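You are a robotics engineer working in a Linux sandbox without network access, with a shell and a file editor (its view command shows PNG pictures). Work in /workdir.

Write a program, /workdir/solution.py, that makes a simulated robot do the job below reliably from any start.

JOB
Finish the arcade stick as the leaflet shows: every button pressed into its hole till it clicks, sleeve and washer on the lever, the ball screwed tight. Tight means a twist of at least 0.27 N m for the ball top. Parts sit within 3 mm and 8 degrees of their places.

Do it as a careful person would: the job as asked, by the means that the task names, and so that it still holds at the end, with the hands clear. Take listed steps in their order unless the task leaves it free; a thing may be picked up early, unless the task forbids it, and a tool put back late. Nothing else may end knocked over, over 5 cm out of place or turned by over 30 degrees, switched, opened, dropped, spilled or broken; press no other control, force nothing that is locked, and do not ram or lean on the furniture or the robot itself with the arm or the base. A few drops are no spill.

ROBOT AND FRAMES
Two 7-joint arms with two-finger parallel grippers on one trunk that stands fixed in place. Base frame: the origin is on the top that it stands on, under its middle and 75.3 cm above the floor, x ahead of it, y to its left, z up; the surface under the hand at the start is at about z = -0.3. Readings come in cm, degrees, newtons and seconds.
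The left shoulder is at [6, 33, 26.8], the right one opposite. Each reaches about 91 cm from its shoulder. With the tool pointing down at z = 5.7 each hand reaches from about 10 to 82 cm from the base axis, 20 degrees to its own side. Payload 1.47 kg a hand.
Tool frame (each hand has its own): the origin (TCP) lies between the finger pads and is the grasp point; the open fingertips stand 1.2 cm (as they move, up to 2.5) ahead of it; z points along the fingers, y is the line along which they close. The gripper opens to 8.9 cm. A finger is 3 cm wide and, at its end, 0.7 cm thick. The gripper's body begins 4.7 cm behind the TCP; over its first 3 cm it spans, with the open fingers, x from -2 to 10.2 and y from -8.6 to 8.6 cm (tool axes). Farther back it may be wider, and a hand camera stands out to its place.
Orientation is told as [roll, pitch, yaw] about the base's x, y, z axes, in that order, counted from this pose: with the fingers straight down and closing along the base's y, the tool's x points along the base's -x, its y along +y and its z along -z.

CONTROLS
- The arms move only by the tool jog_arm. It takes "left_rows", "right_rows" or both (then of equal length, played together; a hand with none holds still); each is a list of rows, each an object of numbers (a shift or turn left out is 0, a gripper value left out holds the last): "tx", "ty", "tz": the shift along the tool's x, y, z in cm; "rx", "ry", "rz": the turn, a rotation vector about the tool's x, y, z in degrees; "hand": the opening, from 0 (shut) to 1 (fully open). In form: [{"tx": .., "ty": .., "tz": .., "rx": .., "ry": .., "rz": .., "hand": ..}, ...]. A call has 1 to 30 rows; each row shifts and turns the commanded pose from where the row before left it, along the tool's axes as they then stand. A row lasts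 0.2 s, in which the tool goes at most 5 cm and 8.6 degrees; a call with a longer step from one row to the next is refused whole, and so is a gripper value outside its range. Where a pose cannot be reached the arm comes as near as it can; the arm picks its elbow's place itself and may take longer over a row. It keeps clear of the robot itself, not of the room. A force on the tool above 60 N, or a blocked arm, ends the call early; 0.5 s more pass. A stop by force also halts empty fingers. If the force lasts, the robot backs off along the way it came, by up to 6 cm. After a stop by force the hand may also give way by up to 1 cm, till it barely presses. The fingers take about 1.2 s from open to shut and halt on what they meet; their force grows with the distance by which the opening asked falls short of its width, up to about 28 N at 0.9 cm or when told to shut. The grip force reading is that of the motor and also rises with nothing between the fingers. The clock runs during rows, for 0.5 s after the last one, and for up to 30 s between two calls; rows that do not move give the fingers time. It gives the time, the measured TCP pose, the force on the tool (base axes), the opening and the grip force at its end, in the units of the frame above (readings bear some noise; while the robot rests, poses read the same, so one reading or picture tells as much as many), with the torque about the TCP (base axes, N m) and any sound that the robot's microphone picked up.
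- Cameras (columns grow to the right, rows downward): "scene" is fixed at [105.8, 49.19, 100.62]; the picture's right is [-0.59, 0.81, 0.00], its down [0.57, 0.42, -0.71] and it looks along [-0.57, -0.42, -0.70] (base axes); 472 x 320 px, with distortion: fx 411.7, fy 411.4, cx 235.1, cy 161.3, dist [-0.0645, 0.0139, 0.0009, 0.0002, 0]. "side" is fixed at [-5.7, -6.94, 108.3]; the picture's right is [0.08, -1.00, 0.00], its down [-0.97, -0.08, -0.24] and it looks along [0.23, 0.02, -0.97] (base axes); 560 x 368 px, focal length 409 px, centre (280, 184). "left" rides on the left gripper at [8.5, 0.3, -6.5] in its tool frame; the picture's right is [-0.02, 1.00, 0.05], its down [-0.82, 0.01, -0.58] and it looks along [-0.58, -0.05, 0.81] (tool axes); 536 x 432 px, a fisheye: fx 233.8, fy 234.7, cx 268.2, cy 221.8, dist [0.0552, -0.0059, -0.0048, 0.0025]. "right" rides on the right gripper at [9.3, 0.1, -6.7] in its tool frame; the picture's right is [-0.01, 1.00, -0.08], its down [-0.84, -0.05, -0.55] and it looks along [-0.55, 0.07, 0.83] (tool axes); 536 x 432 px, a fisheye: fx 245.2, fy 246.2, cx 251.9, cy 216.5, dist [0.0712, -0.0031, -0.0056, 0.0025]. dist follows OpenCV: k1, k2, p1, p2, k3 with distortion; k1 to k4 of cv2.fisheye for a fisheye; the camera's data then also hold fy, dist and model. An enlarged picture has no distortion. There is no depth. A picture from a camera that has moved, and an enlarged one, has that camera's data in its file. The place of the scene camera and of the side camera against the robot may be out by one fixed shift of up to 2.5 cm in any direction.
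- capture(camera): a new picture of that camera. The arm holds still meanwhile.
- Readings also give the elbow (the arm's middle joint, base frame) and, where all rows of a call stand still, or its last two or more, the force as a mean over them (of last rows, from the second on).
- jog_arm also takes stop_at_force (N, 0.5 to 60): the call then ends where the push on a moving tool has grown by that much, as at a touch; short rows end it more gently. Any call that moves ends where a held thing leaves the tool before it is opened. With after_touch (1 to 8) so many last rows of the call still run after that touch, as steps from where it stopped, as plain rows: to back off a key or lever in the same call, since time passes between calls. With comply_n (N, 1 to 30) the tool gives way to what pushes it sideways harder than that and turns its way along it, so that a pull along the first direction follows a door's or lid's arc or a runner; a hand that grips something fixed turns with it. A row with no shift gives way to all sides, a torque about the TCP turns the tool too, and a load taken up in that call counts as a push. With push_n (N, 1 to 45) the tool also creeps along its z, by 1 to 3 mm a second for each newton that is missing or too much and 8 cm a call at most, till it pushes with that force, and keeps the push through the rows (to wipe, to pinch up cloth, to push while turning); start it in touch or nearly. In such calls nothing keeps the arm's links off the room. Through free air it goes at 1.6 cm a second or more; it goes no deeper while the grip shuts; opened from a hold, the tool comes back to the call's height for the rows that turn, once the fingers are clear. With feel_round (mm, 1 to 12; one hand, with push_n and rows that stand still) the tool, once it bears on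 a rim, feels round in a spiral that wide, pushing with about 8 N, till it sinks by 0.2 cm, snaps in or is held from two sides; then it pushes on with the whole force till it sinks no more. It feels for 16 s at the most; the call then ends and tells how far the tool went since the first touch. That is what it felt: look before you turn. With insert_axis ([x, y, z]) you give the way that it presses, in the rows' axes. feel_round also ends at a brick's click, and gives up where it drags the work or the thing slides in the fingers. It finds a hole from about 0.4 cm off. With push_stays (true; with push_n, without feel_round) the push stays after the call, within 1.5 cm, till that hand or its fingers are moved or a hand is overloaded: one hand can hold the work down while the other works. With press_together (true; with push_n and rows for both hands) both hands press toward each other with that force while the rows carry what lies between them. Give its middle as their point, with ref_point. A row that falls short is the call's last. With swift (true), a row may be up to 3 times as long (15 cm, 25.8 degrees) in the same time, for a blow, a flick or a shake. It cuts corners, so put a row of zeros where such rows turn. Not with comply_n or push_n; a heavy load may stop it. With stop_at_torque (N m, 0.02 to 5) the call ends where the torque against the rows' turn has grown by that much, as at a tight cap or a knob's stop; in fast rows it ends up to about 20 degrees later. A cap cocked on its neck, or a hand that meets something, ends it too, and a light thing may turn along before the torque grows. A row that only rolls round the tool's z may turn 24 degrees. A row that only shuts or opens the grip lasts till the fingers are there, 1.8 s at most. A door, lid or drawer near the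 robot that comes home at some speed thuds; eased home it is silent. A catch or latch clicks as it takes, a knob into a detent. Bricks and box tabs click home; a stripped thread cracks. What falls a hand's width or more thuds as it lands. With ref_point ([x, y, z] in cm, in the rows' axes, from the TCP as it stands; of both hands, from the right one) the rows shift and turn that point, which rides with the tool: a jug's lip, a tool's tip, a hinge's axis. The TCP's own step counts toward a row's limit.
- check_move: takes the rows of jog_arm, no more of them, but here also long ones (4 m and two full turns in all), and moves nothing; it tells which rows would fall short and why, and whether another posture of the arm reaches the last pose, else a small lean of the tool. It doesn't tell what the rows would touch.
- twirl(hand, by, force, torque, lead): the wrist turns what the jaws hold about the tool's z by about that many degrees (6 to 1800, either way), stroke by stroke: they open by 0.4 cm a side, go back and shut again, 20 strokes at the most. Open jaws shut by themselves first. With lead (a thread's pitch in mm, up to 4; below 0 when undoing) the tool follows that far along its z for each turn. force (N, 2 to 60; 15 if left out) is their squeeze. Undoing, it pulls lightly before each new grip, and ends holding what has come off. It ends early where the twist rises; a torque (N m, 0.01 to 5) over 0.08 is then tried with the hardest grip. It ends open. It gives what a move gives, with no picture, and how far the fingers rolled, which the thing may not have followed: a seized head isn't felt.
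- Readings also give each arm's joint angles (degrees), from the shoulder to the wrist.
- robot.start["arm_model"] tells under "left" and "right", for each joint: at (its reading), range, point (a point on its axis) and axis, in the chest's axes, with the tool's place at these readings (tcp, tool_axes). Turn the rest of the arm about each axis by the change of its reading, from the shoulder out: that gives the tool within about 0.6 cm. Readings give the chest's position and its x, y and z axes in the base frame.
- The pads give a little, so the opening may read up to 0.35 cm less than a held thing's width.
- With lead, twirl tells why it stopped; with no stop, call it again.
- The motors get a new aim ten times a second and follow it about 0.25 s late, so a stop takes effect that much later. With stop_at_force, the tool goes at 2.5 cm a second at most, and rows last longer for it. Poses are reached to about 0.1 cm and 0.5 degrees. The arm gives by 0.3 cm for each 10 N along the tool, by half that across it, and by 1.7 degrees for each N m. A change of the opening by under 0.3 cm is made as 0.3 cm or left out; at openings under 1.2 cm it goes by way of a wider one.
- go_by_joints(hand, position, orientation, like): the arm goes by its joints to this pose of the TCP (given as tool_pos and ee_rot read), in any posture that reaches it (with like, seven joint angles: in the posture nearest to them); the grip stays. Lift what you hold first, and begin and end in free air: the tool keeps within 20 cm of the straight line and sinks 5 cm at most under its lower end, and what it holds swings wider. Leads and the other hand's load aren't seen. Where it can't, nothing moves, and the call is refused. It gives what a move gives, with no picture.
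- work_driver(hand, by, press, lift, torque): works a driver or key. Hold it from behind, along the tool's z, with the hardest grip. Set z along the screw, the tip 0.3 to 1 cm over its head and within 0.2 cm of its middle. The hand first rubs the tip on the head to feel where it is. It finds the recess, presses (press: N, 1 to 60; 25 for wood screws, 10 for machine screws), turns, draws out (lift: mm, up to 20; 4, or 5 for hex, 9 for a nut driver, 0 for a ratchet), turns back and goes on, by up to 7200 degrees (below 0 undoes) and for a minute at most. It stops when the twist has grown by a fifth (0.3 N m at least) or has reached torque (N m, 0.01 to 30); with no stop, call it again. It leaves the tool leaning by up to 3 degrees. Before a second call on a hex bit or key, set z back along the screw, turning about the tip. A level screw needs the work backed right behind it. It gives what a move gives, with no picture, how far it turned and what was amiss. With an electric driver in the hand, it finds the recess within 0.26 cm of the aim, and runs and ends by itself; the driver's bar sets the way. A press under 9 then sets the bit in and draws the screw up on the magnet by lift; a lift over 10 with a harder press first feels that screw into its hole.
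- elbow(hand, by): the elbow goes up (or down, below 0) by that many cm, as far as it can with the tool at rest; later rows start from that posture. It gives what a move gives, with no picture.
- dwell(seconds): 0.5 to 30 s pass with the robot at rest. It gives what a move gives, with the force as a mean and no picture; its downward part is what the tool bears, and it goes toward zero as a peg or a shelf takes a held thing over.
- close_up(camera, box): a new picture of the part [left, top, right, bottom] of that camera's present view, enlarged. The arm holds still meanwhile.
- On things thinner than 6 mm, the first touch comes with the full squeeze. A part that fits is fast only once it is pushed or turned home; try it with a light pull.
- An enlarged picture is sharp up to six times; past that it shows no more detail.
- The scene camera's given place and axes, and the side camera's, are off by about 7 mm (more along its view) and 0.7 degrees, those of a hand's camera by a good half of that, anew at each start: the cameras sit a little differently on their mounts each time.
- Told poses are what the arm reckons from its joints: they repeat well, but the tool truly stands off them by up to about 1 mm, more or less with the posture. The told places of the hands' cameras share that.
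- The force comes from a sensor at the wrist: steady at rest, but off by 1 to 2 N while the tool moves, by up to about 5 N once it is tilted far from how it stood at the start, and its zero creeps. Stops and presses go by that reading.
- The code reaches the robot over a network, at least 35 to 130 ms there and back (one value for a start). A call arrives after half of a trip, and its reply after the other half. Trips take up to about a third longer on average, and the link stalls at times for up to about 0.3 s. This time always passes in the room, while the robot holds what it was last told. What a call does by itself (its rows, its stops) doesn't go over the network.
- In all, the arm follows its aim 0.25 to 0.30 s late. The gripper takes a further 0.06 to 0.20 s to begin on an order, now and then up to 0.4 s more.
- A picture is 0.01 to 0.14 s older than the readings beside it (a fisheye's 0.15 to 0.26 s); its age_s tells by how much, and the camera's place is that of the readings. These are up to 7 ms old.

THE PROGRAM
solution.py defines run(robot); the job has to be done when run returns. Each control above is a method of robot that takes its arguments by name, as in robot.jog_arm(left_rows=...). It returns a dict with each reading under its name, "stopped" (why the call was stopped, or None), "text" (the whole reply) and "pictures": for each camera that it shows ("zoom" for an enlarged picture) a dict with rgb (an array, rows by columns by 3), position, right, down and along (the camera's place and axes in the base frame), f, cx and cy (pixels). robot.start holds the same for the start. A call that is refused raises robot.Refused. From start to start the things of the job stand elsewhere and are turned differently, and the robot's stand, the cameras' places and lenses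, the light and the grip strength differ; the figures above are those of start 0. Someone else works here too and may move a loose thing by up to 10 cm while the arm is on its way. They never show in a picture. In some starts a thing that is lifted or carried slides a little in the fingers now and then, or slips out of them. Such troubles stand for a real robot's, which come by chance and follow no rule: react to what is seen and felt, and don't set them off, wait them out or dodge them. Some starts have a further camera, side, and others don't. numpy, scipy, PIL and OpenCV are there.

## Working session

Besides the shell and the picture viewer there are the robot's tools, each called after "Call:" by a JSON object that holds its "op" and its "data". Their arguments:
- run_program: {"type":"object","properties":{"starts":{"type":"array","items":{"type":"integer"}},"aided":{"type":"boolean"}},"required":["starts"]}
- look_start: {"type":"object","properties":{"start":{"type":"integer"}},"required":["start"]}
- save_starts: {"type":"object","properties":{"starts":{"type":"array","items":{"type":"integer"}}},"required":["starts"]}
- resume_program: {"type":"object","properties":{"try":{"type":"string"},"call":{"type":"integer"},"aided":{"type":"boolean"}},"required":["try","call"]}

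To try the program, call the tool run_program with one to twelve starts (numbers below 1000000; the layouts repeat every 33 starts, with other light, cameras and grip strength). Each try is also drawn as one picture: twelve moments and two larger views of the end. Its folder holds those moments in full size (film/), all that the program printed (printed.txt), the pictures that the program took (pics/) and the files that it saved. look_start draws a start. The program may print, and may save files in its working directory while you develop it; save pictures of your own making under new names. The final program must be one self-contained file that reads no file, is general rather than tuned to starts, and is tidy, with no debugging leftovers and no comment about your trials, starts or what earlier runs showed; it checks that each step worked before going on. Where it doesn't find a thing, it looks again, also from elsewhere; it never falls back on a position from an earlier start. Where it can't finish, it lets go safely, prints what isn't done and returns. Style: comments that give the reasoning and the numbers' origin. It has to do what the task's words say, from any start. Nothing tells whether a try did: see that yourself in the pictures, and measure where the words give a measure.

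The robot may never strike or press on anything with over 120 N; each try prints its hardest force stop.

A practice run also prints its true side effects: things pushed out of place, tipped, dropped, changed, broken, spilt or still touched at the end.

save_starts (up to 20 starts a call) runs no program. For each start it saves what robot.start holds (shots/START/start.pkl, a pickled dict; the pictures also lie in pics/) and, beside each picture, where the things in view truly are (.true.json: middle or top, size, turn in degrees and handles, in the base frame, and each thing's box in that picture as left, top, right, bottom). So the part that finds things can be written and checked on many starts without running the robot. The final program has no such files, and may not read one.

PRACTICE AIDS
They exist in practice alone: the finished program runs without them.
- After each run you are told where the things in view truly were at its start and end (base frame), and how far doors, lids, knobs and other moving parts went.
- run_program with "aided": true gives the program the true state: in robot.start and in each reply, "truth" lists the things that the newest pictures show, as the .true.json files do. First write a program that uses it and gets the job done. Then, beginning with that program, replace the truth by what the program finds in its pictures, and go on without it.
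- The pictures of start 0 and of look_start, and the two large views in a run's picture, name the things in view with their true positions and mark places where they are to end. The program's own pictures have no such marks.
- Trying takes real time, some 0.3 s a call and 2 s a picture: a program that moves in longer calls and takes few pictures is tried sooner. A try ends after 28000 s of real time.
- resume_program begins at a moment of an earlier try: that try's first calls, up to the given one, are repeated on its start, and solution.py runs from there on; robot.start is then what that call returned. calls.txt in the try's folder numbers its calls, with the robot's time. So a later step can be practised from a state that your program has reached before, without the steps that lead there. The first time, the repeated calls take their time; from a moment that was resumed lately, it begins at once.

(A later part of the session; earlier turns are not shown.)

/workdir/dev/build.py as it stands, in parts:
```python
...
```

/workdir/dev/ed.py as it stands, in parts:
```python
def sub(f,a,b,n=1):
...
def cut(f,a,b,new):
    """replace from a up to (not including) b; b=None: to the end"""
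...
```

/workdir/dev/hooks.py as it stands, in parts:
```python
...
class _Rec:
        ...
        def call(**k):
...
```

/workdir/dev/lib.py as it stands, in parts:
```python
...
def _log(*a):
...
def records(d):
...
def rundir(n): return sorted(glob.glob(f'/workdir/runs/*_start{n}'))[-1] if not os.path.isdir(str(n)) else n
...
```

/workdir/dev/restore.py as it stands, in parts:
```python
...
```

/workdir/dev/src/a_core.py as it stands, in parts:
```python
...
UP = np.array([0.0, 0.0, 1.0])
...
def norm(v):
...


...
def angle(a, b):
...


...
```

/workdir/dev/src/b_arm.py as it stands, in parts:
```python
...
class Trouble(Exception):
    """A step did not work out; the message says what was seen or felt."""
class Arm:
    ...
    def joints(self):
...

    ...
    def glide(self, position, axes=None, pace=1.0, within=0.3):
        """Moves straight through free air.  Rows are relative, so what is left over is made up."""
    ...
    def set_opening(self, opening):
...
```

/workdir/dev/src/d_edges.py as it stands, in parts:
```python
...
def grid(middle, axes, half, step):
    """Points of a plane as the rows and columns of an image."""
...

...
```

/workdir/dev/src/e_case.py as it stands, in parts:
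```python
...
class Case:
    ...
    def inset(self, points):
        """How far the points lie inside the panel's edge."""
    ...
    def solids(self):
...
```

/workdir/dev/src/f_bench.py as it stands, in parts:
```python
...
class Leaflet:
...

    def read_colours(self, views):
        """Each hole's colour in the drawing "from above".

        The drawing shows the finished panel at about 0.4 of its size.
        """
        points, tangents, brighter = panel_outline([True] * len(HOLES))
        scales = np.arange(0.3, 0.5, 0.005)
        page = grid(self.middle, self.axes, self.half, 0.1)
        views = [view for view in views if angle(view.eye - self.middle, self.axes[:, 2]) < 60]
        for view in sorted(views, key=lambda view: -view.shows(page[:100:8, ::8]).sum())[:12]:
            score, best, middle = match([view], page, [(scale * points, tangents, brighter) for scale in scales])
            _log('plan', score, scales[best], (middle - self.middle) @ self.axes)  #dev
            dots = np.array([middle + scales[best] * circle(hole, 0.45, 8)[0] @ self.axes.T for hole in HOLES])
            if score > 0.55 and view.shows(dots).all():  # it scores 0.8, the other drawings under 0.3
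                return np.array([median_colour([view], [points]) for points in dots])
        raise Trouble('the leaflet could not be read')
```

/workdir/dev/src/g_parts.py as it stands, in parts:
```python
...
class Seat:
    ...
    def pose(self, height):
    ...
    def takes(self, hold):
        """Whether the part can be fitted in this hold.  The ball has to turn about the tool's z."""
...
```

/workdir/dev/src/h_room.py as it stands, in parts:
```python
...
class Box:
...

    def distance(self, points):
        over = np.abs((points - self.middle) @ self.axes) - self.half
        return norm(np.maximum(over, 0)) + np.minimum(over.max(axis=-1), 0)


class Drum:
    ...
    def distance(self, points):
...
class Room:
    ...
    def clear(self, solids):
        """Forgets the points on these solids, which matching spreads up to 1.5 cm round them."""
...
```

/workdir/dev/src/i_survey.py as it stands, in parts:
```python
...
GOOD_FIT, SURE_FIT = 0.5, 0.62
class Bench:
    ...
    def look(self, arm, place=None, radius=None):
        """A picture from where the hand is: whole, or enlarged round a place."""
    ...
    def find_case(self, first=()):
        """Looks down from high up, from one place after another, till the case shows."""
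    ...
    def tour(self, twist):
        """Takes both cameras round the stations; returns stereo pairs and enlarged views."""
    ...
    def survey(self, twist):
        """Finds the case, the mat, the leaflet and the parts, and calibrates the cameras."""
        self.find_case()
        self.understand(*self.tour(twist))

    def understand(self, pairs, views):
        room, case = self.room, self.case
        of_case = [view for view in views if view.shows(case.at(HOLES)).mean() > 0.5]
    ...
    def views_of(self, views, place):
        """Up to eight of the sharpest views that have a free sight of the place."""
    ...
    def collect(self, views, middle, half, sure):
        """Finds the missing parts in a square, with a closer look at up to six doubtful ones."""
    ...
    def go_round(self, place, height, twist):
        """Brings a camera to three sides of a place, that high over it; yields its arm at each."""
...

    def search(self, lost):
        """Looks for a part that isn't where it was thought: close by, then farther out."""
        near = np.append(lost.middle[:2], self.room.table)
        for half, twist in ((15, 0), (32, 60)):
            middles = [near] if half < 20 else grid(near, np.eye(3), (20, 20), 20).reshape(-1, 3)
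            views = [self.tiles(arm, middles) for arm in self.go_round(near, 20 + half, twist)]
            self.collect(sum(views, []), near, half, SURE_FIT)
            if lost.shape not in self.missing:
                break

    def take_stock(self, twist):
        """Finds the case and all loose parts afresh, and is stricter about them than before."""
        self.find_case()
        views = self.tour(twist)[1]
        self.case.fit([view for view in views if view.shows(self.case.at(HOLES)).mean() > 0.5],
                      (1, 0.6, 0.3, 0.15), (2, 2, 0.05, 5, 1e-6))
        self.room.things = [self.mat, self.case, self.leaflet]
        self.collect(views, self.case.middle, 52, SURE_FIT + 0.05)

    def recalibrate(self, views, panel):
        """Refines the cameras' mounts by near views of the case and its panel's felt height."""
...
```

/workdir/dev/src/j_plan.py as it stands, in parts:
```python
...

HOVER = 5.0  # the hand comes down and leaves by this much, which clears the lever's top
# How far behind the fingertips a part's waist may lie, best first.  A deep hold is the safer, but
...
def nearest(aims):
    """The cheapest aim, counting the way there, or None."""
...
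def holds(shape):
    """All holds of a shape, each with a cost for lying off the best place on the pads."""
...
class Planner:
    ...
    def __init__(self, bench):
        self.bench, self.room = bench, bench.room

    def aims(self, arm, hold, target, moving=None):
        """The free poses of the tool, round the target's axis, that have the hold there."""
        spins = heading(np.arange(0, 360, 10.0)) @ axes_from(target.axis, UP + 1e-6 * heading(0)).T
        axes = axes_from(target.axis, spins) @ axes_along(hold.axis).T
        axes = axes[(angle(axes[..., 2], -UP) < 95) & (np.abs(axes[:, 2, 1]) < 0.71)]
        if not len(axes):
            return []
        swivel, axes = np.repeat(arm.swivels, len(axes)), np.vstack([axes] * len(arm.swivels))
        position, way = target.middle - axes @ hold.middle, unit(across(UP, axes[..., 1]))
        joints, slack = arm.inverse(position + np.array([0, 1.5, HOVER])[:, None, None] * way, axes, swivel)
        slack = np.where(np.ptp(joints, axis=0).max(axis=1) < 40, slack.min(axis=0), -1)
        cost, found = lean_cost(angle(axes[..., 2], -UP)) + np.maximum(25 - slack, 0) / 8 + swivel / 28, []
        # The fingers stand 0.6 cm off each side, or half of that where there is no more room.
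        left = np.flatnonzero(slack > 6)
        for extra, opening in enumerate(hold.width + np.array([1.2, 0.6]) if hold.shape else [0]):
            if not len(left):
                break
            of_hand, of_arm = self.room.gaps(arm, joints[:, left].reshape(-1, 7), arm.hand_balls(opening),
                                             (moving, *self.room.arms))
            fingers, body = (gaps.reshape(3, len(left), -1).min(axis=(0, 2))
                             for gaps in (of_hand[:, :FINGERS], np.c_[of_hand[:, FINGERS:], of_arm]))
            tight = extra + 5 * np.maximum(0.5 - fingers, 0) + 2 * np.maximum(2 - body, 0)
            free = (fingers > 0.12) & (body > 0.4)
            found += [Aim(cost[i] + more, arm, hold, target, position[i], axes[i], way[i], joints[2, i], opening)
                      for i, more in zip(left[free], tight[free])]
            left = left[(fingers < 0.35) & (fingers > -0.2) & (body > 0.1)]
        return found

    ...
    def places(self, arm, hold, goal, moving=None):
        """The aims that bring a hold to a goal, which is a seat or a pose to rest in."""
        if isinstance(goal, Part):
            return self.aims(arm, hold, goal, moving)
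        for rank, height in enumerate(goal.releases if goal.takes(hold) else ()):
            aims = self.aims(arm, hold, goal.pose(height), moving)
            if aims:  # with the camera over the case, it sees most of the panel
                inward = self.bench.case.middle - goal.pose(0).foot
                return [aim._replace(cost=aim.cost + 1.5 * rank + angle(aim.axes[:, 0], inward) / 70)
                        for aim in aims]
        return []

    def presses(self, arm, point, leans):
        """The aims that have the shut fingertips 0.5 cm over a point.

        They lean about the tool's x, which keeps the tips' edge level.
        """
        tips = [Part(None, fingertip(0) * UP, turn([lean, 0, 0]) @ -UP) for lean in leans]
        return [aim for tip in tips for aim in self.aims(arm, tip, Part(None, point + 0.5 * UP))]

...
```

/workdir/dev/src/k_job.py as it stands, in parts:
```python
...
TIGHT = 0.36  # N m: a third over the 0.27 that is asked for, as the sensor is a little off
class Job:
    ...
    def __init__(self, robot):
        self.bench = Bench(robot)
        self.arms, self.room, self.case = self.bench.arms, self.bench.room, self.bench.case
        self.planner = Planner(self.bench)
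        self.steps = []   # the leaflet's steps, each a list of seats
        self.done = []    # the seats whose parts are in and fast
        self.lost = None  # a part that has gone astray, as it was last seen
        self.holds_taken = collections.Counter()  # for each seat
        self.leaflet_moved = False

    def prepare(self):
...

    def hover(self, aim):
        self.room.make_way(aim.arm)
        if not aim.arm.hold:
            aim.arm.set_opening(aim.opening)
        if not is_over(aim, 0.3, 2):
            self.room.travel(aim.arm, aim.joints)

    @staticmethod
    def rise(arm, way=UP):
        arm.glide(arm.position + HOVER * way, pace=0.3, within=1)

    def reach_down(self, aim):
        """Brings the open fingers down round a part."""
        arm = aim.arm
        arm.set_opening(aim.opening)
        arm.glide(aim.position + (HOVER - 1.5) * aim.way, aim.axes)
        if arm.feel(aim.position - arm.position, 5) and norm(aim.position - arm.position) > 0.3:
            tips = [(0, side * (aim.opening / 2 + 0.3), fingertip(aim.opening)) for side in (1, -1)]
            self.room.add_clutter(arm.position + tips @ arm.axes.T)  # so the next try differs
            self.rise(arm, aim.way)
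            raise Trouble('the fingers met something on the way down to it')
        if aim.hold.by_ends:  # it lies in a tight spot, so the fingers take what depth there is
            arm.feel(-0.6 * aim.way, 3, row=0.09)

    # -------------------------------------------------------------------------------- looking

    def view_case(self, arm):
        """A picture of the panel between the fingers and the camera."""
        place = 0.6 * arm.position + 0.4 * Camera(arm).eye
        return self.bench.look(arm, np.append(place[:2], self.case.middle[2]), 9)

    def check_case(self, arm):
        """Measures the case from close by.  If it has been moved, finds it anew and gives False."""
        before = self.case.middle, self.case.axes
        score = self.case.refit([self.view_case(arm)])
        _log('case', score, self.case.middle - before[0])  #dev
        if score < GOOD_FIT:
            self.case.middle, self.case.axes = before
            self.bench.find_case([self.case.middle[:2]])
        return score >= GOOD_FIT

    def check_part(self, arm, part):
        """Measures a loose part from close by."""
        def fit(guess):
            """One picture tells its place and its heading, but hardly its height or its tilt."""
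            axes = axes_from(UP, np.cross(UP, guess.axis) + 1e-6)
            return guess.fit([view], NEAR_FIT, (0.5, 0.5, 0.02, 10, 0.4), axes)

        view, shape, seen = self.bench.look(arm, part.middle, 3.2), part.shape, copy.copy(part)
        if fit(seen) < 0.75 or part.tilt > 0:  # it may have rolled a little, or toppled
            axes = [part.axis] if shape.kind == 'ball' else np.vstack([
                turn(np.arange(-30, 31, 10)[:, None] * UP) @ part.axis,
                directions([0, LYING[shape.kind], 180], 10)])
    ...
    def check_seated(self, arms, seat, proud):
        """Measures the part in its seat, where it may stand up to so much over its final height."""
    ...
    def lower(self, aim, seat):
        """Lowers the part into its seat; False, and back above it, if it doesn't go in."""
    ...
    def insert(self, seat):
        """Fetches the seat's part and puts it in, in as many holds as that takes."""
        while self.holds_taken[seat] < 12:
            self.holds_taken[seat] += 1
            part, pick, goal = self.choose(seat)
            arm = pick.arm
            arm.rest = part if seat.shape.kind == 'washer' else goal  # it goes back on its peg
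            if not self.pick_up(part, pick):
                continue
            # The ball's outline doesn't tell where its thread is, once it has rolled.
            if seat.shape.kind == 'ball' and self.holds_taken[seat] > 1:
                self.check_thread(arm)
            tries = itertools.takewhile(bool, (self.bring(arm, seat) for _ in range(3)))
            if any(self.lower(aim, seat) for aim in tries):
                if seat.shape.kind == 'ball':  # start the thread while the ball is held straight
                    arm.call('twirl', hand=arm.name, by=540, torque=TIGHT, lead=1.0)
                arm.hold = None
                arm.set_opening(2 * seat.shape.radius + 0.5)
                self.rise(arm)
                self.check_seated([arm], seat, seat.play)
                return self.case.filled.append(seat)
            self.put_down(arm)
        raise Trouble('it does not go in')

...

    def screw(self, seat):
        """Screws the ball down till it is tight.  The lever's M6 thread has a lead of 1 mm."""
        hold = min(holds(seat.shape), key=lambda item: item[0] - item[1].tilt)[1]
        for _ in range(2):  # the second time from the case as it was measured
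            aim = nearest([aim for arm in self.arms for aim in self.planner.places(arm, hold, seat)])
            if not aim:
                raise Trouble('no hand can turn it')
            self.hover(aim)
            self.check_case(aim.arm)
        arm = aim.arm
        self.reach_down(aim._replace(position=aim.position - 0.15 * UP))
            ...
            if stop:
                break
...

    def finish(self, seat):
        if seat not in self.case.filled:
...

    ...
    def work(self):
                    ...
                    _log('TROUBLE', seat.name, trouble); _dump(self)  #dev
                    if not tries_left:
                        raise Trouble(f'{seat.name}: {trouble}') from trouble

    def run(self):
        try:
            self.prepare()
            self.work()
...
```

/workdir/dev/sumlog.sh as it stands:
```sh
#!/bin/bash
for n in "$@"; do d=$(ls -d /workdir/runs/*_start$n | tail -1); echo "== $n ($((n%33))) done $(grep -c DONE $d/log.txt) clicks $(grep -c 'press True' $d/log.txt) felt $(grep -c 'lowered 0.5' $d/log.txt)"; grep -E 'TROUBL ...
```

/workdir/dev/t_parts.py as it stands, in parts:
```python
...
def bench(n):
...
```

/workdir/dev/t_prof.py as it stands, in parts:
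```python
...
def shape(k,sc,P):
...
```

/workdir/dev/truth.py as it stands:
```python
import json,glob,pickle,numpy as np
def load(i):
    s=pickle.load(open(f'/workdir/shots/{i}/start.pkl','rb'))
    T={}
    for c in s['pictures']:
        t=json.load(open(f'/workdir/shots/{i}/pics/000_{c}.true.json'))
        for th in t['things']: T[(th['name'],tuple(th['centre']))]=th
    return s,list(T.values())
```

View /workdir/dev/m.png

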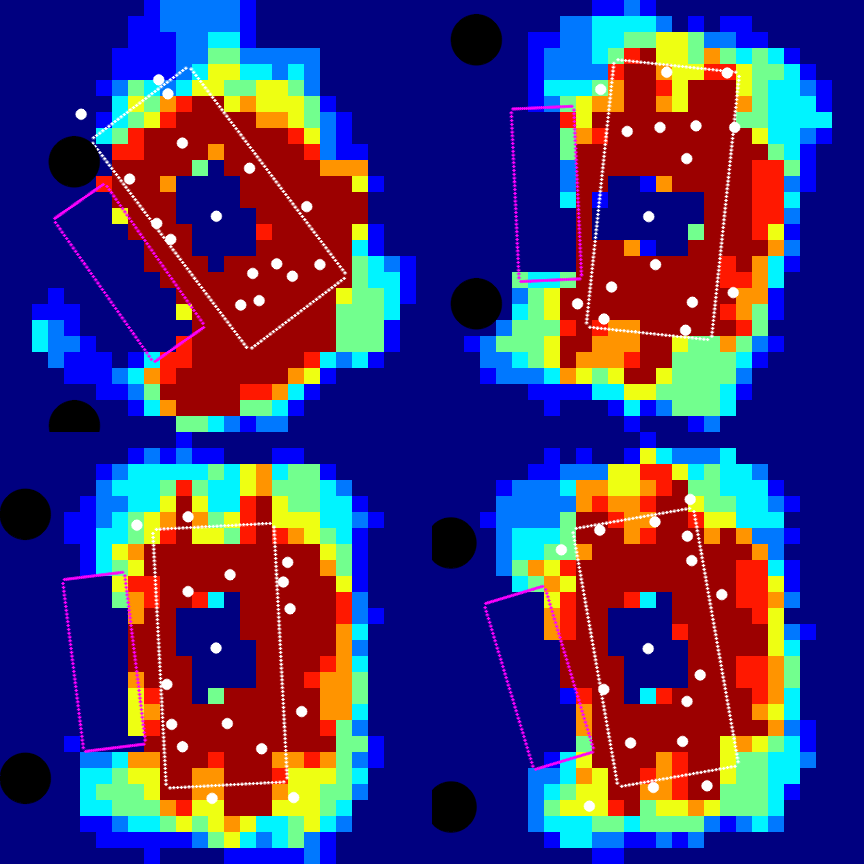

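```bash
cd /workdir/dev; export OMP_NUM_THREADS=1; cat > t1.py <<'E'
from lib import *
for n in (60,35,40,43,94,156,80,37,123,66,91):
    start,L=records(rundir(n)); st=dict(start)
    for i,(name,k,r,dt,where) in enumerate(L):
        if isinstance(r,str) or name in('capture','close_up'): continue
        if name=='twirl':
            h=k['hand']; print(n,i+1,h,k['by'],np.round(st[h+'_joint angles']),'->',np.round(r[h+'_joint angles']),r.get('fingers rolled'),r.get('strokes'),(r['stopped'] or '')[:30], round(r['time_s']-st['time_s']))
        st.update(r)
print(start['arm_model']['left']['range'],start['arm_model']['right']['range'])
E
python3 t1.py
```

```text
60 574 left 540 [ 22.  22.  -0. 109.  -0.  49. 151.] -> [  3.  23.  21. 109. -12.  49. -21.] 540.0 4  32
60 585 left 720 [  19.   22.    2.  109.   -1.   49. -138.] -> [  -1.   24.   24.  109.  -12.   50. -131.] 720.0 5  53
60 586 left 720 [  -1.   24.   24.  109.  -12.   50. -131.] -> [ 16.  22.   5. 110.  -1.  47.  14.] 256.0 4 the twist at the wrist rose to 36
35 604 left 540 [ 42.  37.  -2.  86.   1.  58. 130.] -> [ 22.  40.  24.  85. -19.  60. -39.] 540.0 4  31
35 616 left 720 [ 42.  37.  -2.  87.   2.  56. 129.] -> [ 22.  39.  23.  86. -17.  58. -40.] 720.0 5  44
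35 617 left 720 [ 22.  39.  23.  86. -17.  58. -40.] -> [  11.   44.   40.   86.  -31.   61. -129.] 84.0 3 the twist at the wrist rose to 15
40 601 right 540 [ 20.  20.   1. 113.  -1.  47. -69.] -> [ 42.  22. -23. 113.  12.  49. 103.] 540.0 4  31
40 612 right 720 [ 20.  20.   0. 113.   0.  47. -70.] -> [ 83.  54. -78. 110.  58.  69. 175.] 668.0 9  64
40 613 right 720 [ 83.  54. -78. 110.  58.  69. 175.] -> [ 55.  24. -37. 114.  20.  48.  84.] 450.0 5 the twist at the wrist rose to 49
43 661 left 540 [ 51.  36.   3.  88.  -2.  57. -76.] -> [ 37.  38.  21.  86. -15.  59. -68.] 540.0 5  41
43 672 left 720 [ 51.  35.   2.  88.  -1.  56. -76.] -> [ 36.  38.  22.  87. -15.  58. -69.] 720.0 6  53
43 673 left 720 [ 36.  38.  22.  87. -15.  58. -69.] -> [ 41.  37.  16.  88. -10.  57. -25.] 177.0 4 the twist at the wrist rose to 28
94 566 left 540 [  9.   8.  12. 129.  -2.  44. 142.] -> [  1.   9.  20. 129.  -4.  43. -36.] 540.0 4  33
94 577 left 720 [  7.   8.  14. 129.  -3.  43. 143.] -> [  2.   9.  20. 130.  -6.  42. -35.] 720.0 5  44
94 578 left 720 [  2.   9.  20. 130.  -6.  42. -35.] -> [  1.   9.  20. 130.  -6.  42. -45.] 1.0 2 the twist at the wrist rose to 13
156 605 right 540 [ 39.  22.   2. 109.  -0.  48. -70.] -> [ 54.  23. -16. 109.   8.  48. 105.] 540.0 4  31
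156 618 right 720 [ 40.  23.   0. 109.  -0.  48.  70.] -> [ 53.  23. -14. 110.   7.  48.  67.] 720.0 6  53
156 619 right 720 [ 53.  23. -14. 110.   7.  48.  67.] -> [ 40.  22.   1. 110.  -0.  46. -11.] 506.0 6 the twist at the wrist rose to 49
80 598 right 540 [   7.    3.    4.  136.   -0.   41. -130.] -> [  9.   3.   1. 136.   1.  41.  50.] 540.0 4  32
80 611 right 720 [  8.   3.   2. 136.  -0.  40.  90.] -> [  8.   4.   2. 136.  -1.  40.  91.] 720.0 5  52
80 612 right 720 [  8.   4.   2. 136.  -1.  40.  91.] -> [  6.   4.   4. 136.  -2.  41.  37.] 163.0 3 the twist at the wrist rose to 26
37 596 left 540 [ 51.  34.  -2.  91.   1.  55. 129.] -> [ 28.  37.  27.  91. -19.  57. -39.] 540.0 4  31
37 607 left 720 [ 50.  34.  -1.  91.   1.  55. 129.] -> [ 28.  37.  27.  90. -18.  57. -40.] 720.0 5  44
37 608 left 720 [ 28.  37.  27.  90. -18.  57. -40.] -> [37. 35. 15. 92. -9. 55. 13.] 156.0 4 the twist at the wrist rose to 27
123 132 right 540 [ 38.  22.   2. 109.  -0.  49. -70.] -> [ 93.  43. -65. 106.  46.  62.  57.] 540.0 9  66
123 145 right 720 [ 38.  23.   3. 109.  -1.  48. -69.] -> [ 54.  24. -15. 108.   8.  49. 105.] 720.0 5  44
123 146 right 720 [ 54.  24. -15. 108.   8.  49. 105.] -> [ 44.  24.  -4. 108.   3.  49.  23.] 491.0 5 the twist at the wrist rose to 51
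66 573 right 540 [ 60.   5.  -3. 132.   1.  43. 127.] -> [ 46.   6.  11. 132.  -1.  43. 128.] 540.0 4  41
66 582 right 720 [ 46.   6.  12. 132.  -1.  43. 128.] -> [ 39.   5.  18. 133.  -3.  42. 130.] 720.0 5  53
66 583 right 720 [ 39.   5.  18. 133.  -3.  42. 130.] -> [ 35.   6.  23. 132.  -4.  42.  69.] 158.0 3 the twist at the wrist rose to 26
91 598 right 540 [ 35.  30.   1.  96.  -1.  54. -73.] -> [ 51.  31. -18.  96.  11.  54.  99.] 540.0 4  31
91 609 right 720 [ 36.  30.  -0.  96.   0.  54. -75.] -> [ 48.  32. -15.  96.  11.  55.  99.] 720.0 5  43
91 610 right 720 [ 48.  32. -15.  96.  11.  55.  99.] -> [ 51.  32. -19.  96.  13.  55. 120.] 11.0 2 the twist at the wrist rose to 13
[[-175.0, 175.0], [-116.0, 118.0], [-175.0, 175.0], [-3.0, 181.0], [-175.0, 175.0], [-95.0, 178.0], [-175.0, 175.0]] [[-175.0, 175.0], [-116.0, 118.0], [-175.0, 175.0], [-3.0, 181.0], [-175.0, 175.0], [-95.0, 178.0], [-175.0, 175.0]]
```

```bash
cd /workdir/dev; export OMP_NUM_THREADS=1; cat > t1.py <<'E'
from lib import *
for n,cs in ((40,(601,612,613)),(123,(132,145))):
    start,L=records(rundir(n))
    for c in cs: print(n,c,[l for l in L[c-1][2]['text'].split('\n') if not l.startswith(('left_','chest','left j'))],'\n')
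E
python3 t1.py
```

```text
40 601 ['time_s: 943.7', 'right_tool_pos: [55.3, -14.41, 10.2]', 'right_ee_rot: [0.7, -0.2, 89.6]', 'right_wrist_force: [-0.5, -0.4, 0.7]', 'right_mean force: [-0.36, -0.44, 0.67]', 'right_torque: [0.06, -0.07, 0.01]', 'right_grip_width: 4.76', 'right_gripper_force: 0.1', 'right_joint angles: [41.7, 21.6, -22.9, 112.6, 11.6, 48.6, 102.9]', 'right_elbow: [18.8, -24.4, 52.32]', 'fingers rolled: 540.0', 'strokes: 4'] 

40 612 ['time_s: 1022.2', 'right_tool_pos: [55.21, -14.44, 10.0]', 'right_ee_rot: [0.4, 0.2, -11.8]', 'right_wrist_force: [-0.1, -0.4, 0.5]', 'right_mean force: [0.01, -0.62, -0.14]', 'right_torque: [0.05, -0.01, 0.01]', 'right_grip_width: 4.81', 'right_gripper_force: 0.0', 'right_joint angles: [83.1, 54.0, -77.7, 109.5, 58.3, 69.2, 175.4]', 'right_elbow: [14.0, -9.4, 43.11]', 'the right upper arm leant on something, up to 17 N', 'fingers rolled: 668.0', 'strokes: 9'] 

40 613 ['time_s: 1071.6', 'right_tool_pos: [55.05, -14.47, 9.93]', 'right_ee_rot: [-0.6, -0.6, 102.4]', 'right_wrist_force: [-0.1, -0.2, 0.3]', 'right_mean force: [-0.01, -0.06, 0.35]', 'right_torque: [0.03, -0.01, 0.01]', 'right_grip_width: 4.76', 'right_gripper_force: 0.0', 'right_joint angles: [55.0, 23.5, -37.0, 114.4, 19.7, 47.5, 84.5]', 'right_elbow: [17.5, -22.1, 52.0]', 'fingers rolled: 450.0', 'strokes: 5', 'stopped: the twist at the wrist rose to the torque asked for'] 

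123 132 ['time_s: 1100.4', 'right_tool_pos: [47.76, 2.04, 10.39]', 'right_ee_rot: [0.1, -1.0, 133.5]', 'right_wrist_force: [0.1, -0.2, -0.4]', 'right_mean force: [0.01, -0.33, -1.1]', 'right_torque: [0.02, 0.01, -0.01]', 'right_grip_width: 4.77', 'right_gripper_force: 0.0', 'right_joint angles: [93.4, 43.2, -64.9, 105.7, 45.8, 62.1, 56.9]', 'right_elbow: [9.49, -11.11, 46.61]', 'fingers rolled: 540.0', 'strokes: 9'] 

123 145 ['time_s: 1160.0', 'right_tool_pos: [47.76, 2.13, 9.85]', 'right_ee_rot: [0.6, 0.3, 109.7]', 'right_wrist_force: [0.2, -0.2, -0.7]', 'right_mean force: [0.22, -0.02, -0.59]', 'right_torque: [0.02, 0.01, -0.01]', 'right_grip_width: 4.77', 'right_gripper_force: 0.0', 'right_joint angles: [53.6, 24.2, -14.8, 108.1, 7.8, 49.3, 105.1]', 'right_elbow: [16.99, -20.38, 51.48]', 'fingers rolled: 720.0', 'strokes: 5'] 
```

```bash
cd /workdir/dev; export OMP_NUM_THREADS=1; cat > /tmp/e.py <<'E'
import sys; sys.path.insert(0,'/workdir/dev')
from ed import *
sub('i','''        self.find_case()
        self.understand(*self.tour(twist))
''','''        self.find_case()
        pairs, views = self.tour(twist)
        self.understand(pairs, views)
        self.comb(views, twist)
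''')
sub('i','''    def search(self, lost):
''','''    def comb(self, views, twist):
        """While parts are missing, searches up to six patches that these views show poorly."""
        middle = np.append(self.mat.middle[:2], self.room.table + 1.5)
        places = grid(middle, self.mat.axes, self.mat.half + 16, 4).reshape(-1, 3)
        places = places[np.minimum(-self.case.inset(places), self.leaflet.distance(places)) > 1]
        if self.missing:
            places = places[[len(self.views_of(views, place)) < 3 for place in places]]
        for _ in range(6):
            if not (self.missing and len(places)):
                break
            # The kit is laid out on the mat, so the farther off it, the less likely a place is.
            together = norm(places[:, None] - places) < 12
            best = np.argmax(together @ np.exp(np.minimum(self.mat.inset(places), 0) / 6))
            middle, places = places[best], places[~together[best]]
            _log('COMB', middle, [shape.name for shape in self.missing])  #dev
            near = [self.look(arm, middle, 13.5) for arm in self.go_round(middle, 35, twist)]
            self.collect(near, middle, 15, SURE_FIT)

    def search(self, lost):
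''')
sub('i','''        self.collect(views, self.case.middle, 52, SURE_FIT + 0.05)
''','''        self.collect(views, self.case.middle, 52, SURE_FIT + 0.05)
        self.comb(views, twist)
''')
sub('f','''    def read_colours(self, views):
''','''    def distance(self, points):
        return np.min([solid.distance(points) for solid in self.solids()], axis=0)

    def read_colours(self, views):
''')
# ball strokes
sub('j','''HOVER = 5.0  #''','''STROKE = 170  # the ball is screwed on in strokes of this many degrees
HOVER = 5.0  #''')
cut('j','''        for rank, height in enumerate(goal.releases''','''    def presses(''','''        def heading_cost(aim):
            if goal.shape.kind == 'ball':  # its strokes belong in the middle of the wrist's range
                return abs(aim.joints[6] - arm.side * STROKE / 2) / 25
            # With the camera over the case, it sees most of the panel.
            return angle(aim.axes[:, 0], self.bench.case.middle - goal.pose(0).foot) / 70

        if isinstance(goal, Part):
            return self.aims(arm, hold, goal, moving)
        for rank, height in enumerate(goal.releases if goal.takes(hold) else ()):
            aims = self.aims(arm, hold, goal.pose(height), moving)
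            if aims:
                return [aim._replace(cost=aim.cost + 1.5 * rank + heading_cost(aim)) for aim in aims]
        return []

''')
sub('j','''        if isinstance(goal, Part):
            return self.aims(arm, hold, goal, moving)
        def heading_cost''','''        def heading_cost''')
sub('j','''        self.bench, self.room = bench, bench.room
''','''        self.bench, self.room = bench, bench.room
        self.shunned = []  # aims that led to trouble; a new try had better differ from them
''')
sub('j','''        # The fingers stand 0.6 cm off each side''','''        for bad in self.shunned:
            if bad.arm is arm:
                cost += np.maximum(3 - np.abs(joints[2] - bad.joints).max(axis=1) / 30, 0)
        # The fingers stand 0.6 cm off each side''')
sub('k','''        self.leaflet_moved = False
''','''        self.last_aim = None
        self.leaflet_moved = False
''')
sub('k','''    def hover(self, aim):
''','''    def hover(self, aim):
        self.last_aim = aim
''')
sub('k','''                    if not tries_left:
                        raise Trouble(f'{seat.name}: {trouble}') from trouble
''','''                    if not tries_left:
                        raise Trouble(f'{seat.name}: {trouble}') from trouble
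                    if self.last_aim and not self.lost:
                        self.planner.shunned.append(self.last_aim)
            self.planner.shunned.clear()
''')
sub('k','''            if any(self.lower(aim, seat) for aim in tries):
                if seat.shape.kind == 'ball':  # start the thread while the ball is held straight
                    arm.call('twirl', hand=arm.name, by=540, torque=TIGHT, lead=1.0)
''','''            if any(self.lower(aim, seat) for aim in tries):
                if seat.shape.kind == 'ball':  # start the thread while the ball is held straight
                    self.twist(arm)
''')
cut('k','''    def screw(self, seat):''','''    def finish(self, seat):''','''    @staticmethod
    def twist(arm):
        """Turns the ball between the fingers by three strokes, or till it is tight; True if so.

        Over more strokes than that, the elbow wanders off its place.
        """
        axes = arm.axes
        for stroke in range(3):
            if stroke:
                arm.glide(arm.position, axes)
            # The lever's M6 thread has a lead of 1 mm.
            stop = arm.call('twirl', hand=arm.name, by=STROKE, torque=TIGHT, lead=1.0)
            _log('twirl', stop, arm.readings.get('fingers rolled'), arm.readings.get('strokes'), arm.position, arm.joints.round())  #dev
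            if stop:
                return 'torque' in stop
        return False

    def screw(self, seat):
        """Screws the ball down till it is tight."""
        hold = min(holds(seat.shape), key=lambda item: item[0] - item[1].tilt)[1]
        for _ in range(6):  # twice as many strokes as the thread's four to five turns need
            for _ in range(2):  # the second time from the case as it was measured
                aim = nearest([aim for arm in self.arms for aim in self.planner.places(arm, hold, seat)])
                if not aim:
                    raise Trouble('no hand can turn it')
                self.hover(aim)
                self.check_case(aim.arm)
            arm = aim.arm
            self.reach_down(aim._replace(position=aim.position - 0.15 * UP))
            tight = self.twist(arm)
            arm.set_opening(aim.opening)
            self.rise(arm)
            self.check_seated([arm], seat, 0.3 if tight else seat.play)
            if tight:
                return
        raise Trouble('it did not get tight')

''')
E
python3 /tmp/e.py; python3 build.py; sed -i 's/CLOSER|SHOWN/CLOSER|COMB|NUDGE|SHOWN/; s/|\\\] twirl/|\\] twirl the/' sumlog.sh; cat sumlog.sh
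```

```text
2345 lines
#!/bin/bash
for n in "$@"; do d=$(ls -d /workdir/runs/*_start$n | tail -1); echo "== $n ($((n%33))) done $(grep -c DONE $d/log.txt) clicks $(grep -c 'press True' $d/log.txt) felt $(grep -c 'lowered 0.5' $d/log.txt)"; grep -E 'TROUBLE|  <|real|NO PLAN|REPLAN|SLID|PUT|Error|File|REFUSED|CLOSER|COMB|NUDGE|SHOWN|press False|\] twirl the' $d/log.txt | grep -v '< twirl.*rose to the torque' | sed 's/the twist at the wrist rose to the torque asked for/TIGHT/' | cut -c1-${W:-140} | head -${N:-22}; done
```

Call:
{"op": "run_program", "data": {"starts": [59,40,63,54,62,46], "aided": true}}

```text
start 59: the program ran to its end; ended at 1026 s after 606 calls; force stops 0; side effects: none; picture: runs/025_start59/film.png
truly, at the start (base frame, cm): arcade stick case middle [41.5, -19.4, 4.6], turned 61.0 degrees; shaft sleeve middle [30.1, -13.6, 2.0], turned -108.0 degrees; dust washer middle [47.6, 2.8, 2.1], turned -141.0 degrees; large red pushbutton middle [29.4, -50.0, 2.1], turned -165.0 degrees; large yellow pushbutton middle [7.7, -44.9, 1.2], turned 168.0 degrees; large green pushbutton middle [49.8, -31.4, 2.1], turned -24.0 degrees; large blue pushbutton middle [60.5, -4.4, 2.1], turned 17.0 degrees; large blue pushbutton middle [33.0, -37.7, 2.1], turned -3.0 degrees; large red pushbutton middle [64.1, -21.8, 1.2], turned 162.0 degrees; large yellow pushbutton middle [56.6, -7.5, 2.1], turned 160.0 degrees; large green pushbutton middle [27.6, -53.6, 1.2], turned -155.0 degrees; small white pushbutton middle [67.4, -7.3, 2.1], turned -81.0 degrees; small orange pushbutton middle [26.6, -17.6, 2.1], turned 44.0 degrees; small orange pushbutton middle [50.6, -5.1, 2.1], turned -90.0 degrees; small white pushbutton middle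 [19.8, -28.7, 2.1], turned 0.0 degrees; ball top middle [52.2, 1.7, 2.4], turned -145.0 degrees
truly, at the end (base frame, cm): arcade stick case middle [41.3, -19.6, 4.6], turned 60.0 degrees; shaft sleeve middle [38.6, -27.0, 6.3], turned -18.0 degrees; dust washer middle [38.5, -27.1, 5.3], turned -72.0 degrees; large red pushbutton middle [41.3, -21.1, 4.7], turned -119.0 degrees; large yellow pushbutton middle [41.8, -17.5, 4.7], turned -151.0 degrees; large green pushbutton middle [43.5, -14.5, 4.7], turned -113.0 degrees; large blue pushbutton middle [45.8, -11.7, 4.7], turned 17.0 degrees; large blue pushbutton middle [44.5, -22.9, 4.7], turned 38.0 degrees; large red pushbutton middle [45.0, -19.3, 4.7], turned -140.0 degrees; large yellow pushbutton middle [46.7, -16.3, 4.7], turned 159.0 degrees; large green pushbutton middle [49.0, -13.5, 4.7], turned -104.0 degrees; small white pushbutton middle [35.7, -17.9, 4.7], turned -48.0 degrees; small orange pushbutton middle [37.4, -15.0, 4.7], turned 90.0 degrees; small orange pushbutton middle [39.1, -11.9, 4.7], turned -53.0 degrees; small white pushbutton middle [40.8, -8.9, 4.7], turned -81.0 degrees; ball top middle [38.6, -27.0, 9.0], turned -98.0 degrees
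The arcade stick is finished.

start 40: the program ran to its end; ended at 756 s after 585 calls; force stops 1, the hardest at 60 N; side effects: none; picture: runs/025_start40/film.png
truly, at the start (base frame, cm): arcade stick case middle [55.3, -6.6, 4.0], turned 80.0 degrees; shaft sleeve middle [40.6, 32.8, 0.4], turned 86.0 degrees; dust washer middle [50.9, 17.0, 1.5], turned -95.0 degrees; large red pushbutton middle [33.6, -31.3, 0.6], turned 168.0 degrees; large yellow pushbutton middle [63.9, 16.6, 1.5], turned 28.0 degrees; large green pushbutton middle [44.2, 3.6, 1.5], turned -121.0 degrees; large blue pushbutton middle [68.3, 0.0, 1.5], turned 48.0 degrees; large blue pushbutton middle [66.2, -28.6, 1.5], turned -179.0 degrees; large red pushbutton middle [73.7, -20.1, 0.7], turned 171.0 degrees; large yellow pushbutton middle [56.9, 28.0, 0.6], turned 23.0 degrees; large green pushbutton middle [57.0, -38.3, 1.5], turned 99.0 degrees; small white pushbutton middle [65.0, 6.6, 1.5], turned 21.0 degrees; small orange pushbutton middle [65.8, -43.9, 0.6], turned 38.0 degrees; small orange pushbutton middle [70.0, 27.7, 0.6], turned 29.0 degrees; small white pushbutton middle [65.1, -34.7, 1.5], turned -72.0 degrees; ball top middle [43.2, -36.2, 1.8], turned -146.0 degrees
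truly, at the end (base frame, cm): arcade stick case middle [55.4, -6.4, 4.0], turned 79.0 degrees; shaft sleeve middle [40.6, 32.8, 0.4], turned 86.0 degrees; dust washer middle [50.9, 17.0, 1.5], turned -95.0 degrees; large red pushbutton middle [33.6, -31.3, 0.6], turned 168.0 degrees; large yellow pushbutton middle [63.9, 16.6, 1.5], turned 28.0 degrees; large green pushbutton middle [44.2, 3.6, 1.5], turned -121.0 degrees; large blue pushbutton middle [68.3, 0.0, 1.5], turned 48.0 degrees; large blue pushbutton middle [66.2, -28.6, 1.5], turned -179.0 degrees; large red pushbutton middle [73.7, -20.1, 0.7], turned 171.0 degrees; large yellow pushbutton middle [56.9, 28.0, 0.6], turned 23.0 degrees; large green pushbutton middle [57.0, -38.3, 1.5], turned 99.0 degrees; small white pushbutton middle [49.6, -6.6, 4.1], turned -62.0 degrees; small orange pushbutton middle [56.4, 11.5, 1.5], turned -179.0 degrees; small orange pushbutton middle [50.2, -3.3, 4.2], turned -5.0 degrees; small white pushbutton middle [65.1, -34.7, 1.5], turned -72.0 degrees; ball top middle [43.2, -36.2, 1.8], turned -146.0 degrees
Stopped at small button 2: it does not go in.  Not done: small button 2, small button 3, small button 4, upper button 1, upper button 2, upper button 3, upper button 4, lower button 1, lower button 2, lower button 3, lower button 4, sleeve, washer, ball.

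start 63: the program ran to its end; ended at 1129 s after 659 calls; force stops 0; side effects: none; picture: runs/025_start63/film.png
truly, at the start (base frame, cm): arcade stick case middle [54.1, 16.0, 4.7], turned 111.0 degrees; shaft sleeve middle [42.4, 17.0, 2.0], turned -66.0 degrees; dust washer middle [41.8, 33.9, 2.1], turned 100.0 degrees; large red pushbutton middle [72.6, 10.7, 2.2], turned -75.0 degrees; large yellow pushbutton middle [54.4, -16.2, 2.2], turned 38.0 degrees; large green pushbutton middle [48.7, -13.0, 2.2], turned 111.0 degrees; large blue pushbutton middle [58.3, 35.3, 2.2], turned -103.0 degrees; large blue pushbutton middle [82.1, -9.5, 1.4], turned -70.0 degrees; large red pushbutton middle [40.9, 46.3, 1.2], turned 2.0 degrees; large yellow pushbutton middle [66.1, 36.8, 2.2], turned 141.0 degrees; large green pushbutton middle [36.2, 41.7, 2.2], turned 10.0 degrees; small white pushbutton middle [53.7, 31.5, 2.2], turned 104.0 degrees; small orange pushbutton middle [71.5, 2.1, 2.2], turned -3.0 degrees; small orange pushbutton middle [73.4, 26.2, 1.2], turned -144.0 degrees; small white pushbutton middle [63.4, -4.6, 2.2], turned 108.0 degrees; ball top middle [47.1, -4.7, 2.5], turned -85.0 degrees
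truly, at the end (base frame, cm): arcade stick case middle [54.1, 15.9, 4.7], turned 110.0 degrees; shaft sleeve middle [58.1, 9.2, 6.3], turned 6.0 degrees; dust washer middle [58.1, 9.2, 5.3], turned 142.0 degrees; large red pushbutton middle [56.3, 19.0, 4.7], turned -113.0 degrees; large yellow pushbutton middle [55.1, 22.3, 4.7], turned -1.0 degrees; large green pushbutton middle [54.4, 25.7, 4.7], turned 160.0 degrees; large blue pushbutton middle [58.8, 16.3, 4.7], turned -107.0 degrees; large blue pushbutton middle [51.0, 24.4, 4.7], turned 24.0 degrees; large red pushbutton middle [55.3, 15.0, 4.7], turned 33.0 degrees; large yellow pushbutton middle [52.9, 17.7, 4.7], turned 99.0 degrees; large green pushbutton middle [51.6, 21.0, 4.7], turned 0.0 degrees; small white pushbutton middle [45.6, 22.5, 4.7], turned 135.0 degrees; small orange pushbutton middle [46.9, 19.2, 4.7], turned -46.0 degrees; small orange pushbutton middle [48.1, 15.9, 4.7], turned -102.0 degrees; small white pushbutton middle [49.3, 12.7, 4.7], turned 167.0 degrees; ball top middle [58.1, 9.1, 9.0], turned -62.0 degrees
The arcade stick is finished.

start 54: the program ran to its end; ended at 972 s after 597 calls; force stops 0; side effects: none; picture: runs/025_start54/film.png
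truly, at the start (base frame, cm): arcade stick case middle [52.4, 4.7, 4.5], turned 78.0 degrees; shaft sleeve middle [71.5, 18.8, 1.0], turned 89.0 degrees; dust washer middle [41.6, 27.5, 2.0], turned -97.0 degrees; large red pushbutton middle [46.5, 26.9, 2.1], turned 125.0 degrees; large yellow pushbutton middle [68.5, -13.3, 2.1], turned -171.0 degrees; large green pushbutton middle [66.7, -29.1, 1.1], turned -163.0 degrees; large blue pushbutton middle [63.4, -5.8, 2.1], turned -153.0 degrees; large blue pushbutton middle [51.6, -23.8, 2.1], turned -47.0 degrees; large red pushbutton middle [55.1, 41.9, 1.1], turned -96.0 degrees; large yellow pushbutton middle [39.4, 4.9, 2.1], turned -40.0 degrees; large green pushbutton middle [38.6, -28.8, 1.5], turned -11.0 degrees; small white pushbutton middle [51.1, 27.6, 2.1], turned -128.0 degrees; small orange pushbutton middle [72.7, -20.7, 1.1], turned 9.0 degrees; small orange pushbutton middle [66.4, 24.9, 2.1], turned 138.0 degrees; small white pushbutton middle [55.1, -15.1, 2.1], turned -32.0 degrees; ball top middle [58.6, 30.7, 2.4], turned -165.0 degrees
truly, at the end (base frame, cm): arcade stick case middle [52.4, 4.7, 4.5], turned 78.0 degrees; shaft sleeve middle [52.0, -3.1, 6.2], turned 113.0 degrees; dust washer middle [52.1, -3.1, 5.2], turned -112.0 degrees; large red pushbutton middle [55.8, 6.1, 4.6], turned 50.0 degrees; large yellow pushbutton middle [52.3, 6.9, 4.6], turned -131.0 degrees; large green pushbutton middle [57.9, 12.8, 4.6], turned -164.0 degrees; large blue pushbutton middle [54.3, 13.5, 4.6], turned -69.0 degrees; large blue pushbutton middle [56.4, 2.5, 4.6], turned 29.0 degrees; large red pushbutton middle [52.8, 3.3, 4.6], turned -101.0 degrees; large yellow pushbutton middle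 [56.6, 9.5, 4.6], turned -100.0 degrees; large green pushbutton middle [53.0, 10.3, 4.6], turned 31.0 degrees; small white pushbutton middle [46.6, 4.7, 4.6], turned 178.0 degrees; small orange pushbutton middle [48.1, 11.4, 4.6], turned -74.0 degrees; small orange pushbutton middle [47.3, 8.0, 4.6], turned 102.0 degrees; small white pushbutton middle [48.8, 14.8, 4.6], turned 23.0 degrees; ball top middle [52.0, -3.1, 8.9], turned -119.0 degrees
The arcade stick is finished.

start 62: the program ran to its end; ended at 1152 s after 627 calls; force stops 0; side effects: none; picture: runs/025_start62/film.png
truly, at the start (base frame, cm): arcade stick case middle [49.9, -0.6, 4.4], turned 91.0 degrees; shaft sleeve middle [69.5, 4.2, 0.8], turned -141.0 degrees; dust washer middle [43.8, 24.1, 1.8], turned -112.0 degrees; large red pushbutton middle [60.1, 20.4, 1.9], turned 107.0 degrees; large yellow pushbutton middle [65.4, -33.3, 0.9], turned 132.0 degrees; large green pushbutton middle [49.6, -21.5, 1.9], turned 110.0 degrees; large blue pushbutton middle [61.6, -21.4, 1.9], turned -175.0 degrees; large blue pushbutton middle [27.5, -34.3, 0.9], turned 171.0 degrees; large red pushbutton middle [41.4, 33.2, 1.9], turned -151.0 degrees; large yellow pushbutton middle [73.4, 20.6, 1.1], turned -85.0 degrees; large green pushbutton middle [47.6, -36.7, 1.1], turned 175.0 degrees; small white pushbutton middle [37.7, 5.8, 1.9], turned -64.0 degrees; small orange pushbutton middle [44.4, -15.7, 1.9], turned -38.0 degrees; small orange pushbutton middle [54.9, -25.8, 1.9], turned -111.0 degrees; small white pushbutton middle [55.5, 17.8, 1.9], turned 147.0 degrees; ball top middle [47.4, 16.1, 2.2], turned -1.0 degrees
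truly, at the end (base frame, cm): arcade stick case middle [49.9, -0.6, 4.4], turned 91.0 degrees; shaft sleeve middle [51.4, -8.4, 6.1], turned -112.0 degrees; dust washer middle [51.5, -8.5, 5.1], turned -67.0 degrees; large red pushbutton middle [53.0, 1.6, 4.5], turned 121.0 degrees; large yellow pushbutton middle [53.0, 5.1, 4.5], turned 99.0 degrees; large green pushbutton middle [53.5, 8.7, 4.5], turned 62.0 degrees; large blue pushbutton middle [49.7, 8.6, 4.5], turned -179.0 degrees; large blue pushbutton middle [54.5, -1.8, 4.5], turned 119.0 degrees; large red pushbutton middle [50.7, -1.9, 4.5], turned -111.0 degrees; large yellow pushbutton middle [49.3, 1.5, 4.5], turned 42.0 degrees; large green pushbutton middle [49.2, 5.0, 4.5], turned -47.0 degrees; small white pushbutton middle [44.0, 8.5, 4.5], turned -119.0 degrees; small orange pushbutton middle [44.1, 4.9, 4.5], turned 0.0 degrees; small orange pushbutton middle [44.1, 1.4, 4.5], turned -84.0 degrees; small white pushbutton middle [44.2, -2.1, 4.5], turned 165.0 degrees; ball top middle [51.4, -8.4, 8.8], turned 42.0 degrees
The arcade stick is finished.

start 46: the program ran to its end; ended at 932 s after 558 calls; force stops 0; side effects: none; picture: runs/025_start46/film.png
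truly, at the start (base frame, cm): arcade stick case middle [42.3, 32.7, 4.9], turned 137.0 degrees; shaft sleeve middle [26.0, 30.8, 2.1], turned 137.0 degrees; dust washer middle [21.0, 44.1, 2.2], turned 120.0 degrees; large red pushbutton middle [67.4, 15.3, 2.3], turned 172.0 degrees; large yellow pushbutton middle [45.8, 45.8, 2.3], turned -58.0 degrees; large green pushbutton middle [76.7, 17.2, 2.3], turned 81.0 degrees; large blue pushbutton middle [44.3, 8.9, 2.3], turned -125.0 degrees; large blue pushbutton middle [64.2, 31.4, 2.3], turned -35.0 degrees; large red pushbutton middle [67.9, 21.4, 2.3], turned 91.0 degrees; large yellow pushbutton middle [53.5, 49.3, 1.3], turned 106.0 degrees; large green pushbutton middle [32.9, 49.6, 2.3], turned -87.0 degrees; small white pushbutton middle [37.3, 54.3, 2.3], turned 114.0 degrees; small orange pushbutton middle [53.1, 18.1, 2.3], turned 128.0 degrees; small orange pushbutton middle [8.7, 49.9, 1.3], turned -61.0 degrees; small white pushbutton middle [39.7, 13.8, 2.3], turned -50.0 degrees; ball top middle [29.2, 57.7, 2.6], turned -110.0 degrees
truly, at the end (base frame, cm): arcade stick case middle [42.2, 32.6, 4.9], turned 137.0 degrees; shaft sleeve middle [49.1, 28.1, 6.6], turned 119.0 degrees; dust washer middle [49.2, 28.2, 5.6], turned 63.0 degrees; large red pushbutton middle [43.8, 32.3, 4.9], turned -92.0 degrees; large yellow pushbutton middle [40.3, 33.7, 4.9], turned -127.0 degrees; large green pushbutton middle [38.0, 41.9, 4.9], turned 0.0 degrees; large blue pushbutton middle [46.4, 35.1, 4.9], turned -172.0 degrees; large blue pushbutton middle [35.3, 39.1, 4.9], turned 18.0 degrees; large red pushbutton middle [42.9, 36.5, 4.9], turned 79.0 degrees; large yellow pushbutton middle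 [40.2, 39.0, 4.9], turned 126.0 degrees; large green pushbutton middle [37.6, 36.2, 4.9], turned -101.0 degrees; small white pushbutton middle [39.2, 27.4, 4.9], turned 89.0 degrees; small orange pushbutton middle [34.0, 32.3, 4.9], turned 144.0 degrees; small orange pushbutton middle [36.6, 29.8, 4.9], turned -169.0 degrees; small white pushbutton middle [31.3, 34.8, 4.9], turned 2.0 degrees; ball top middle [49.1, 28.1, 9.4], turned -178.0 degrees
The arcade stick is finished.
```

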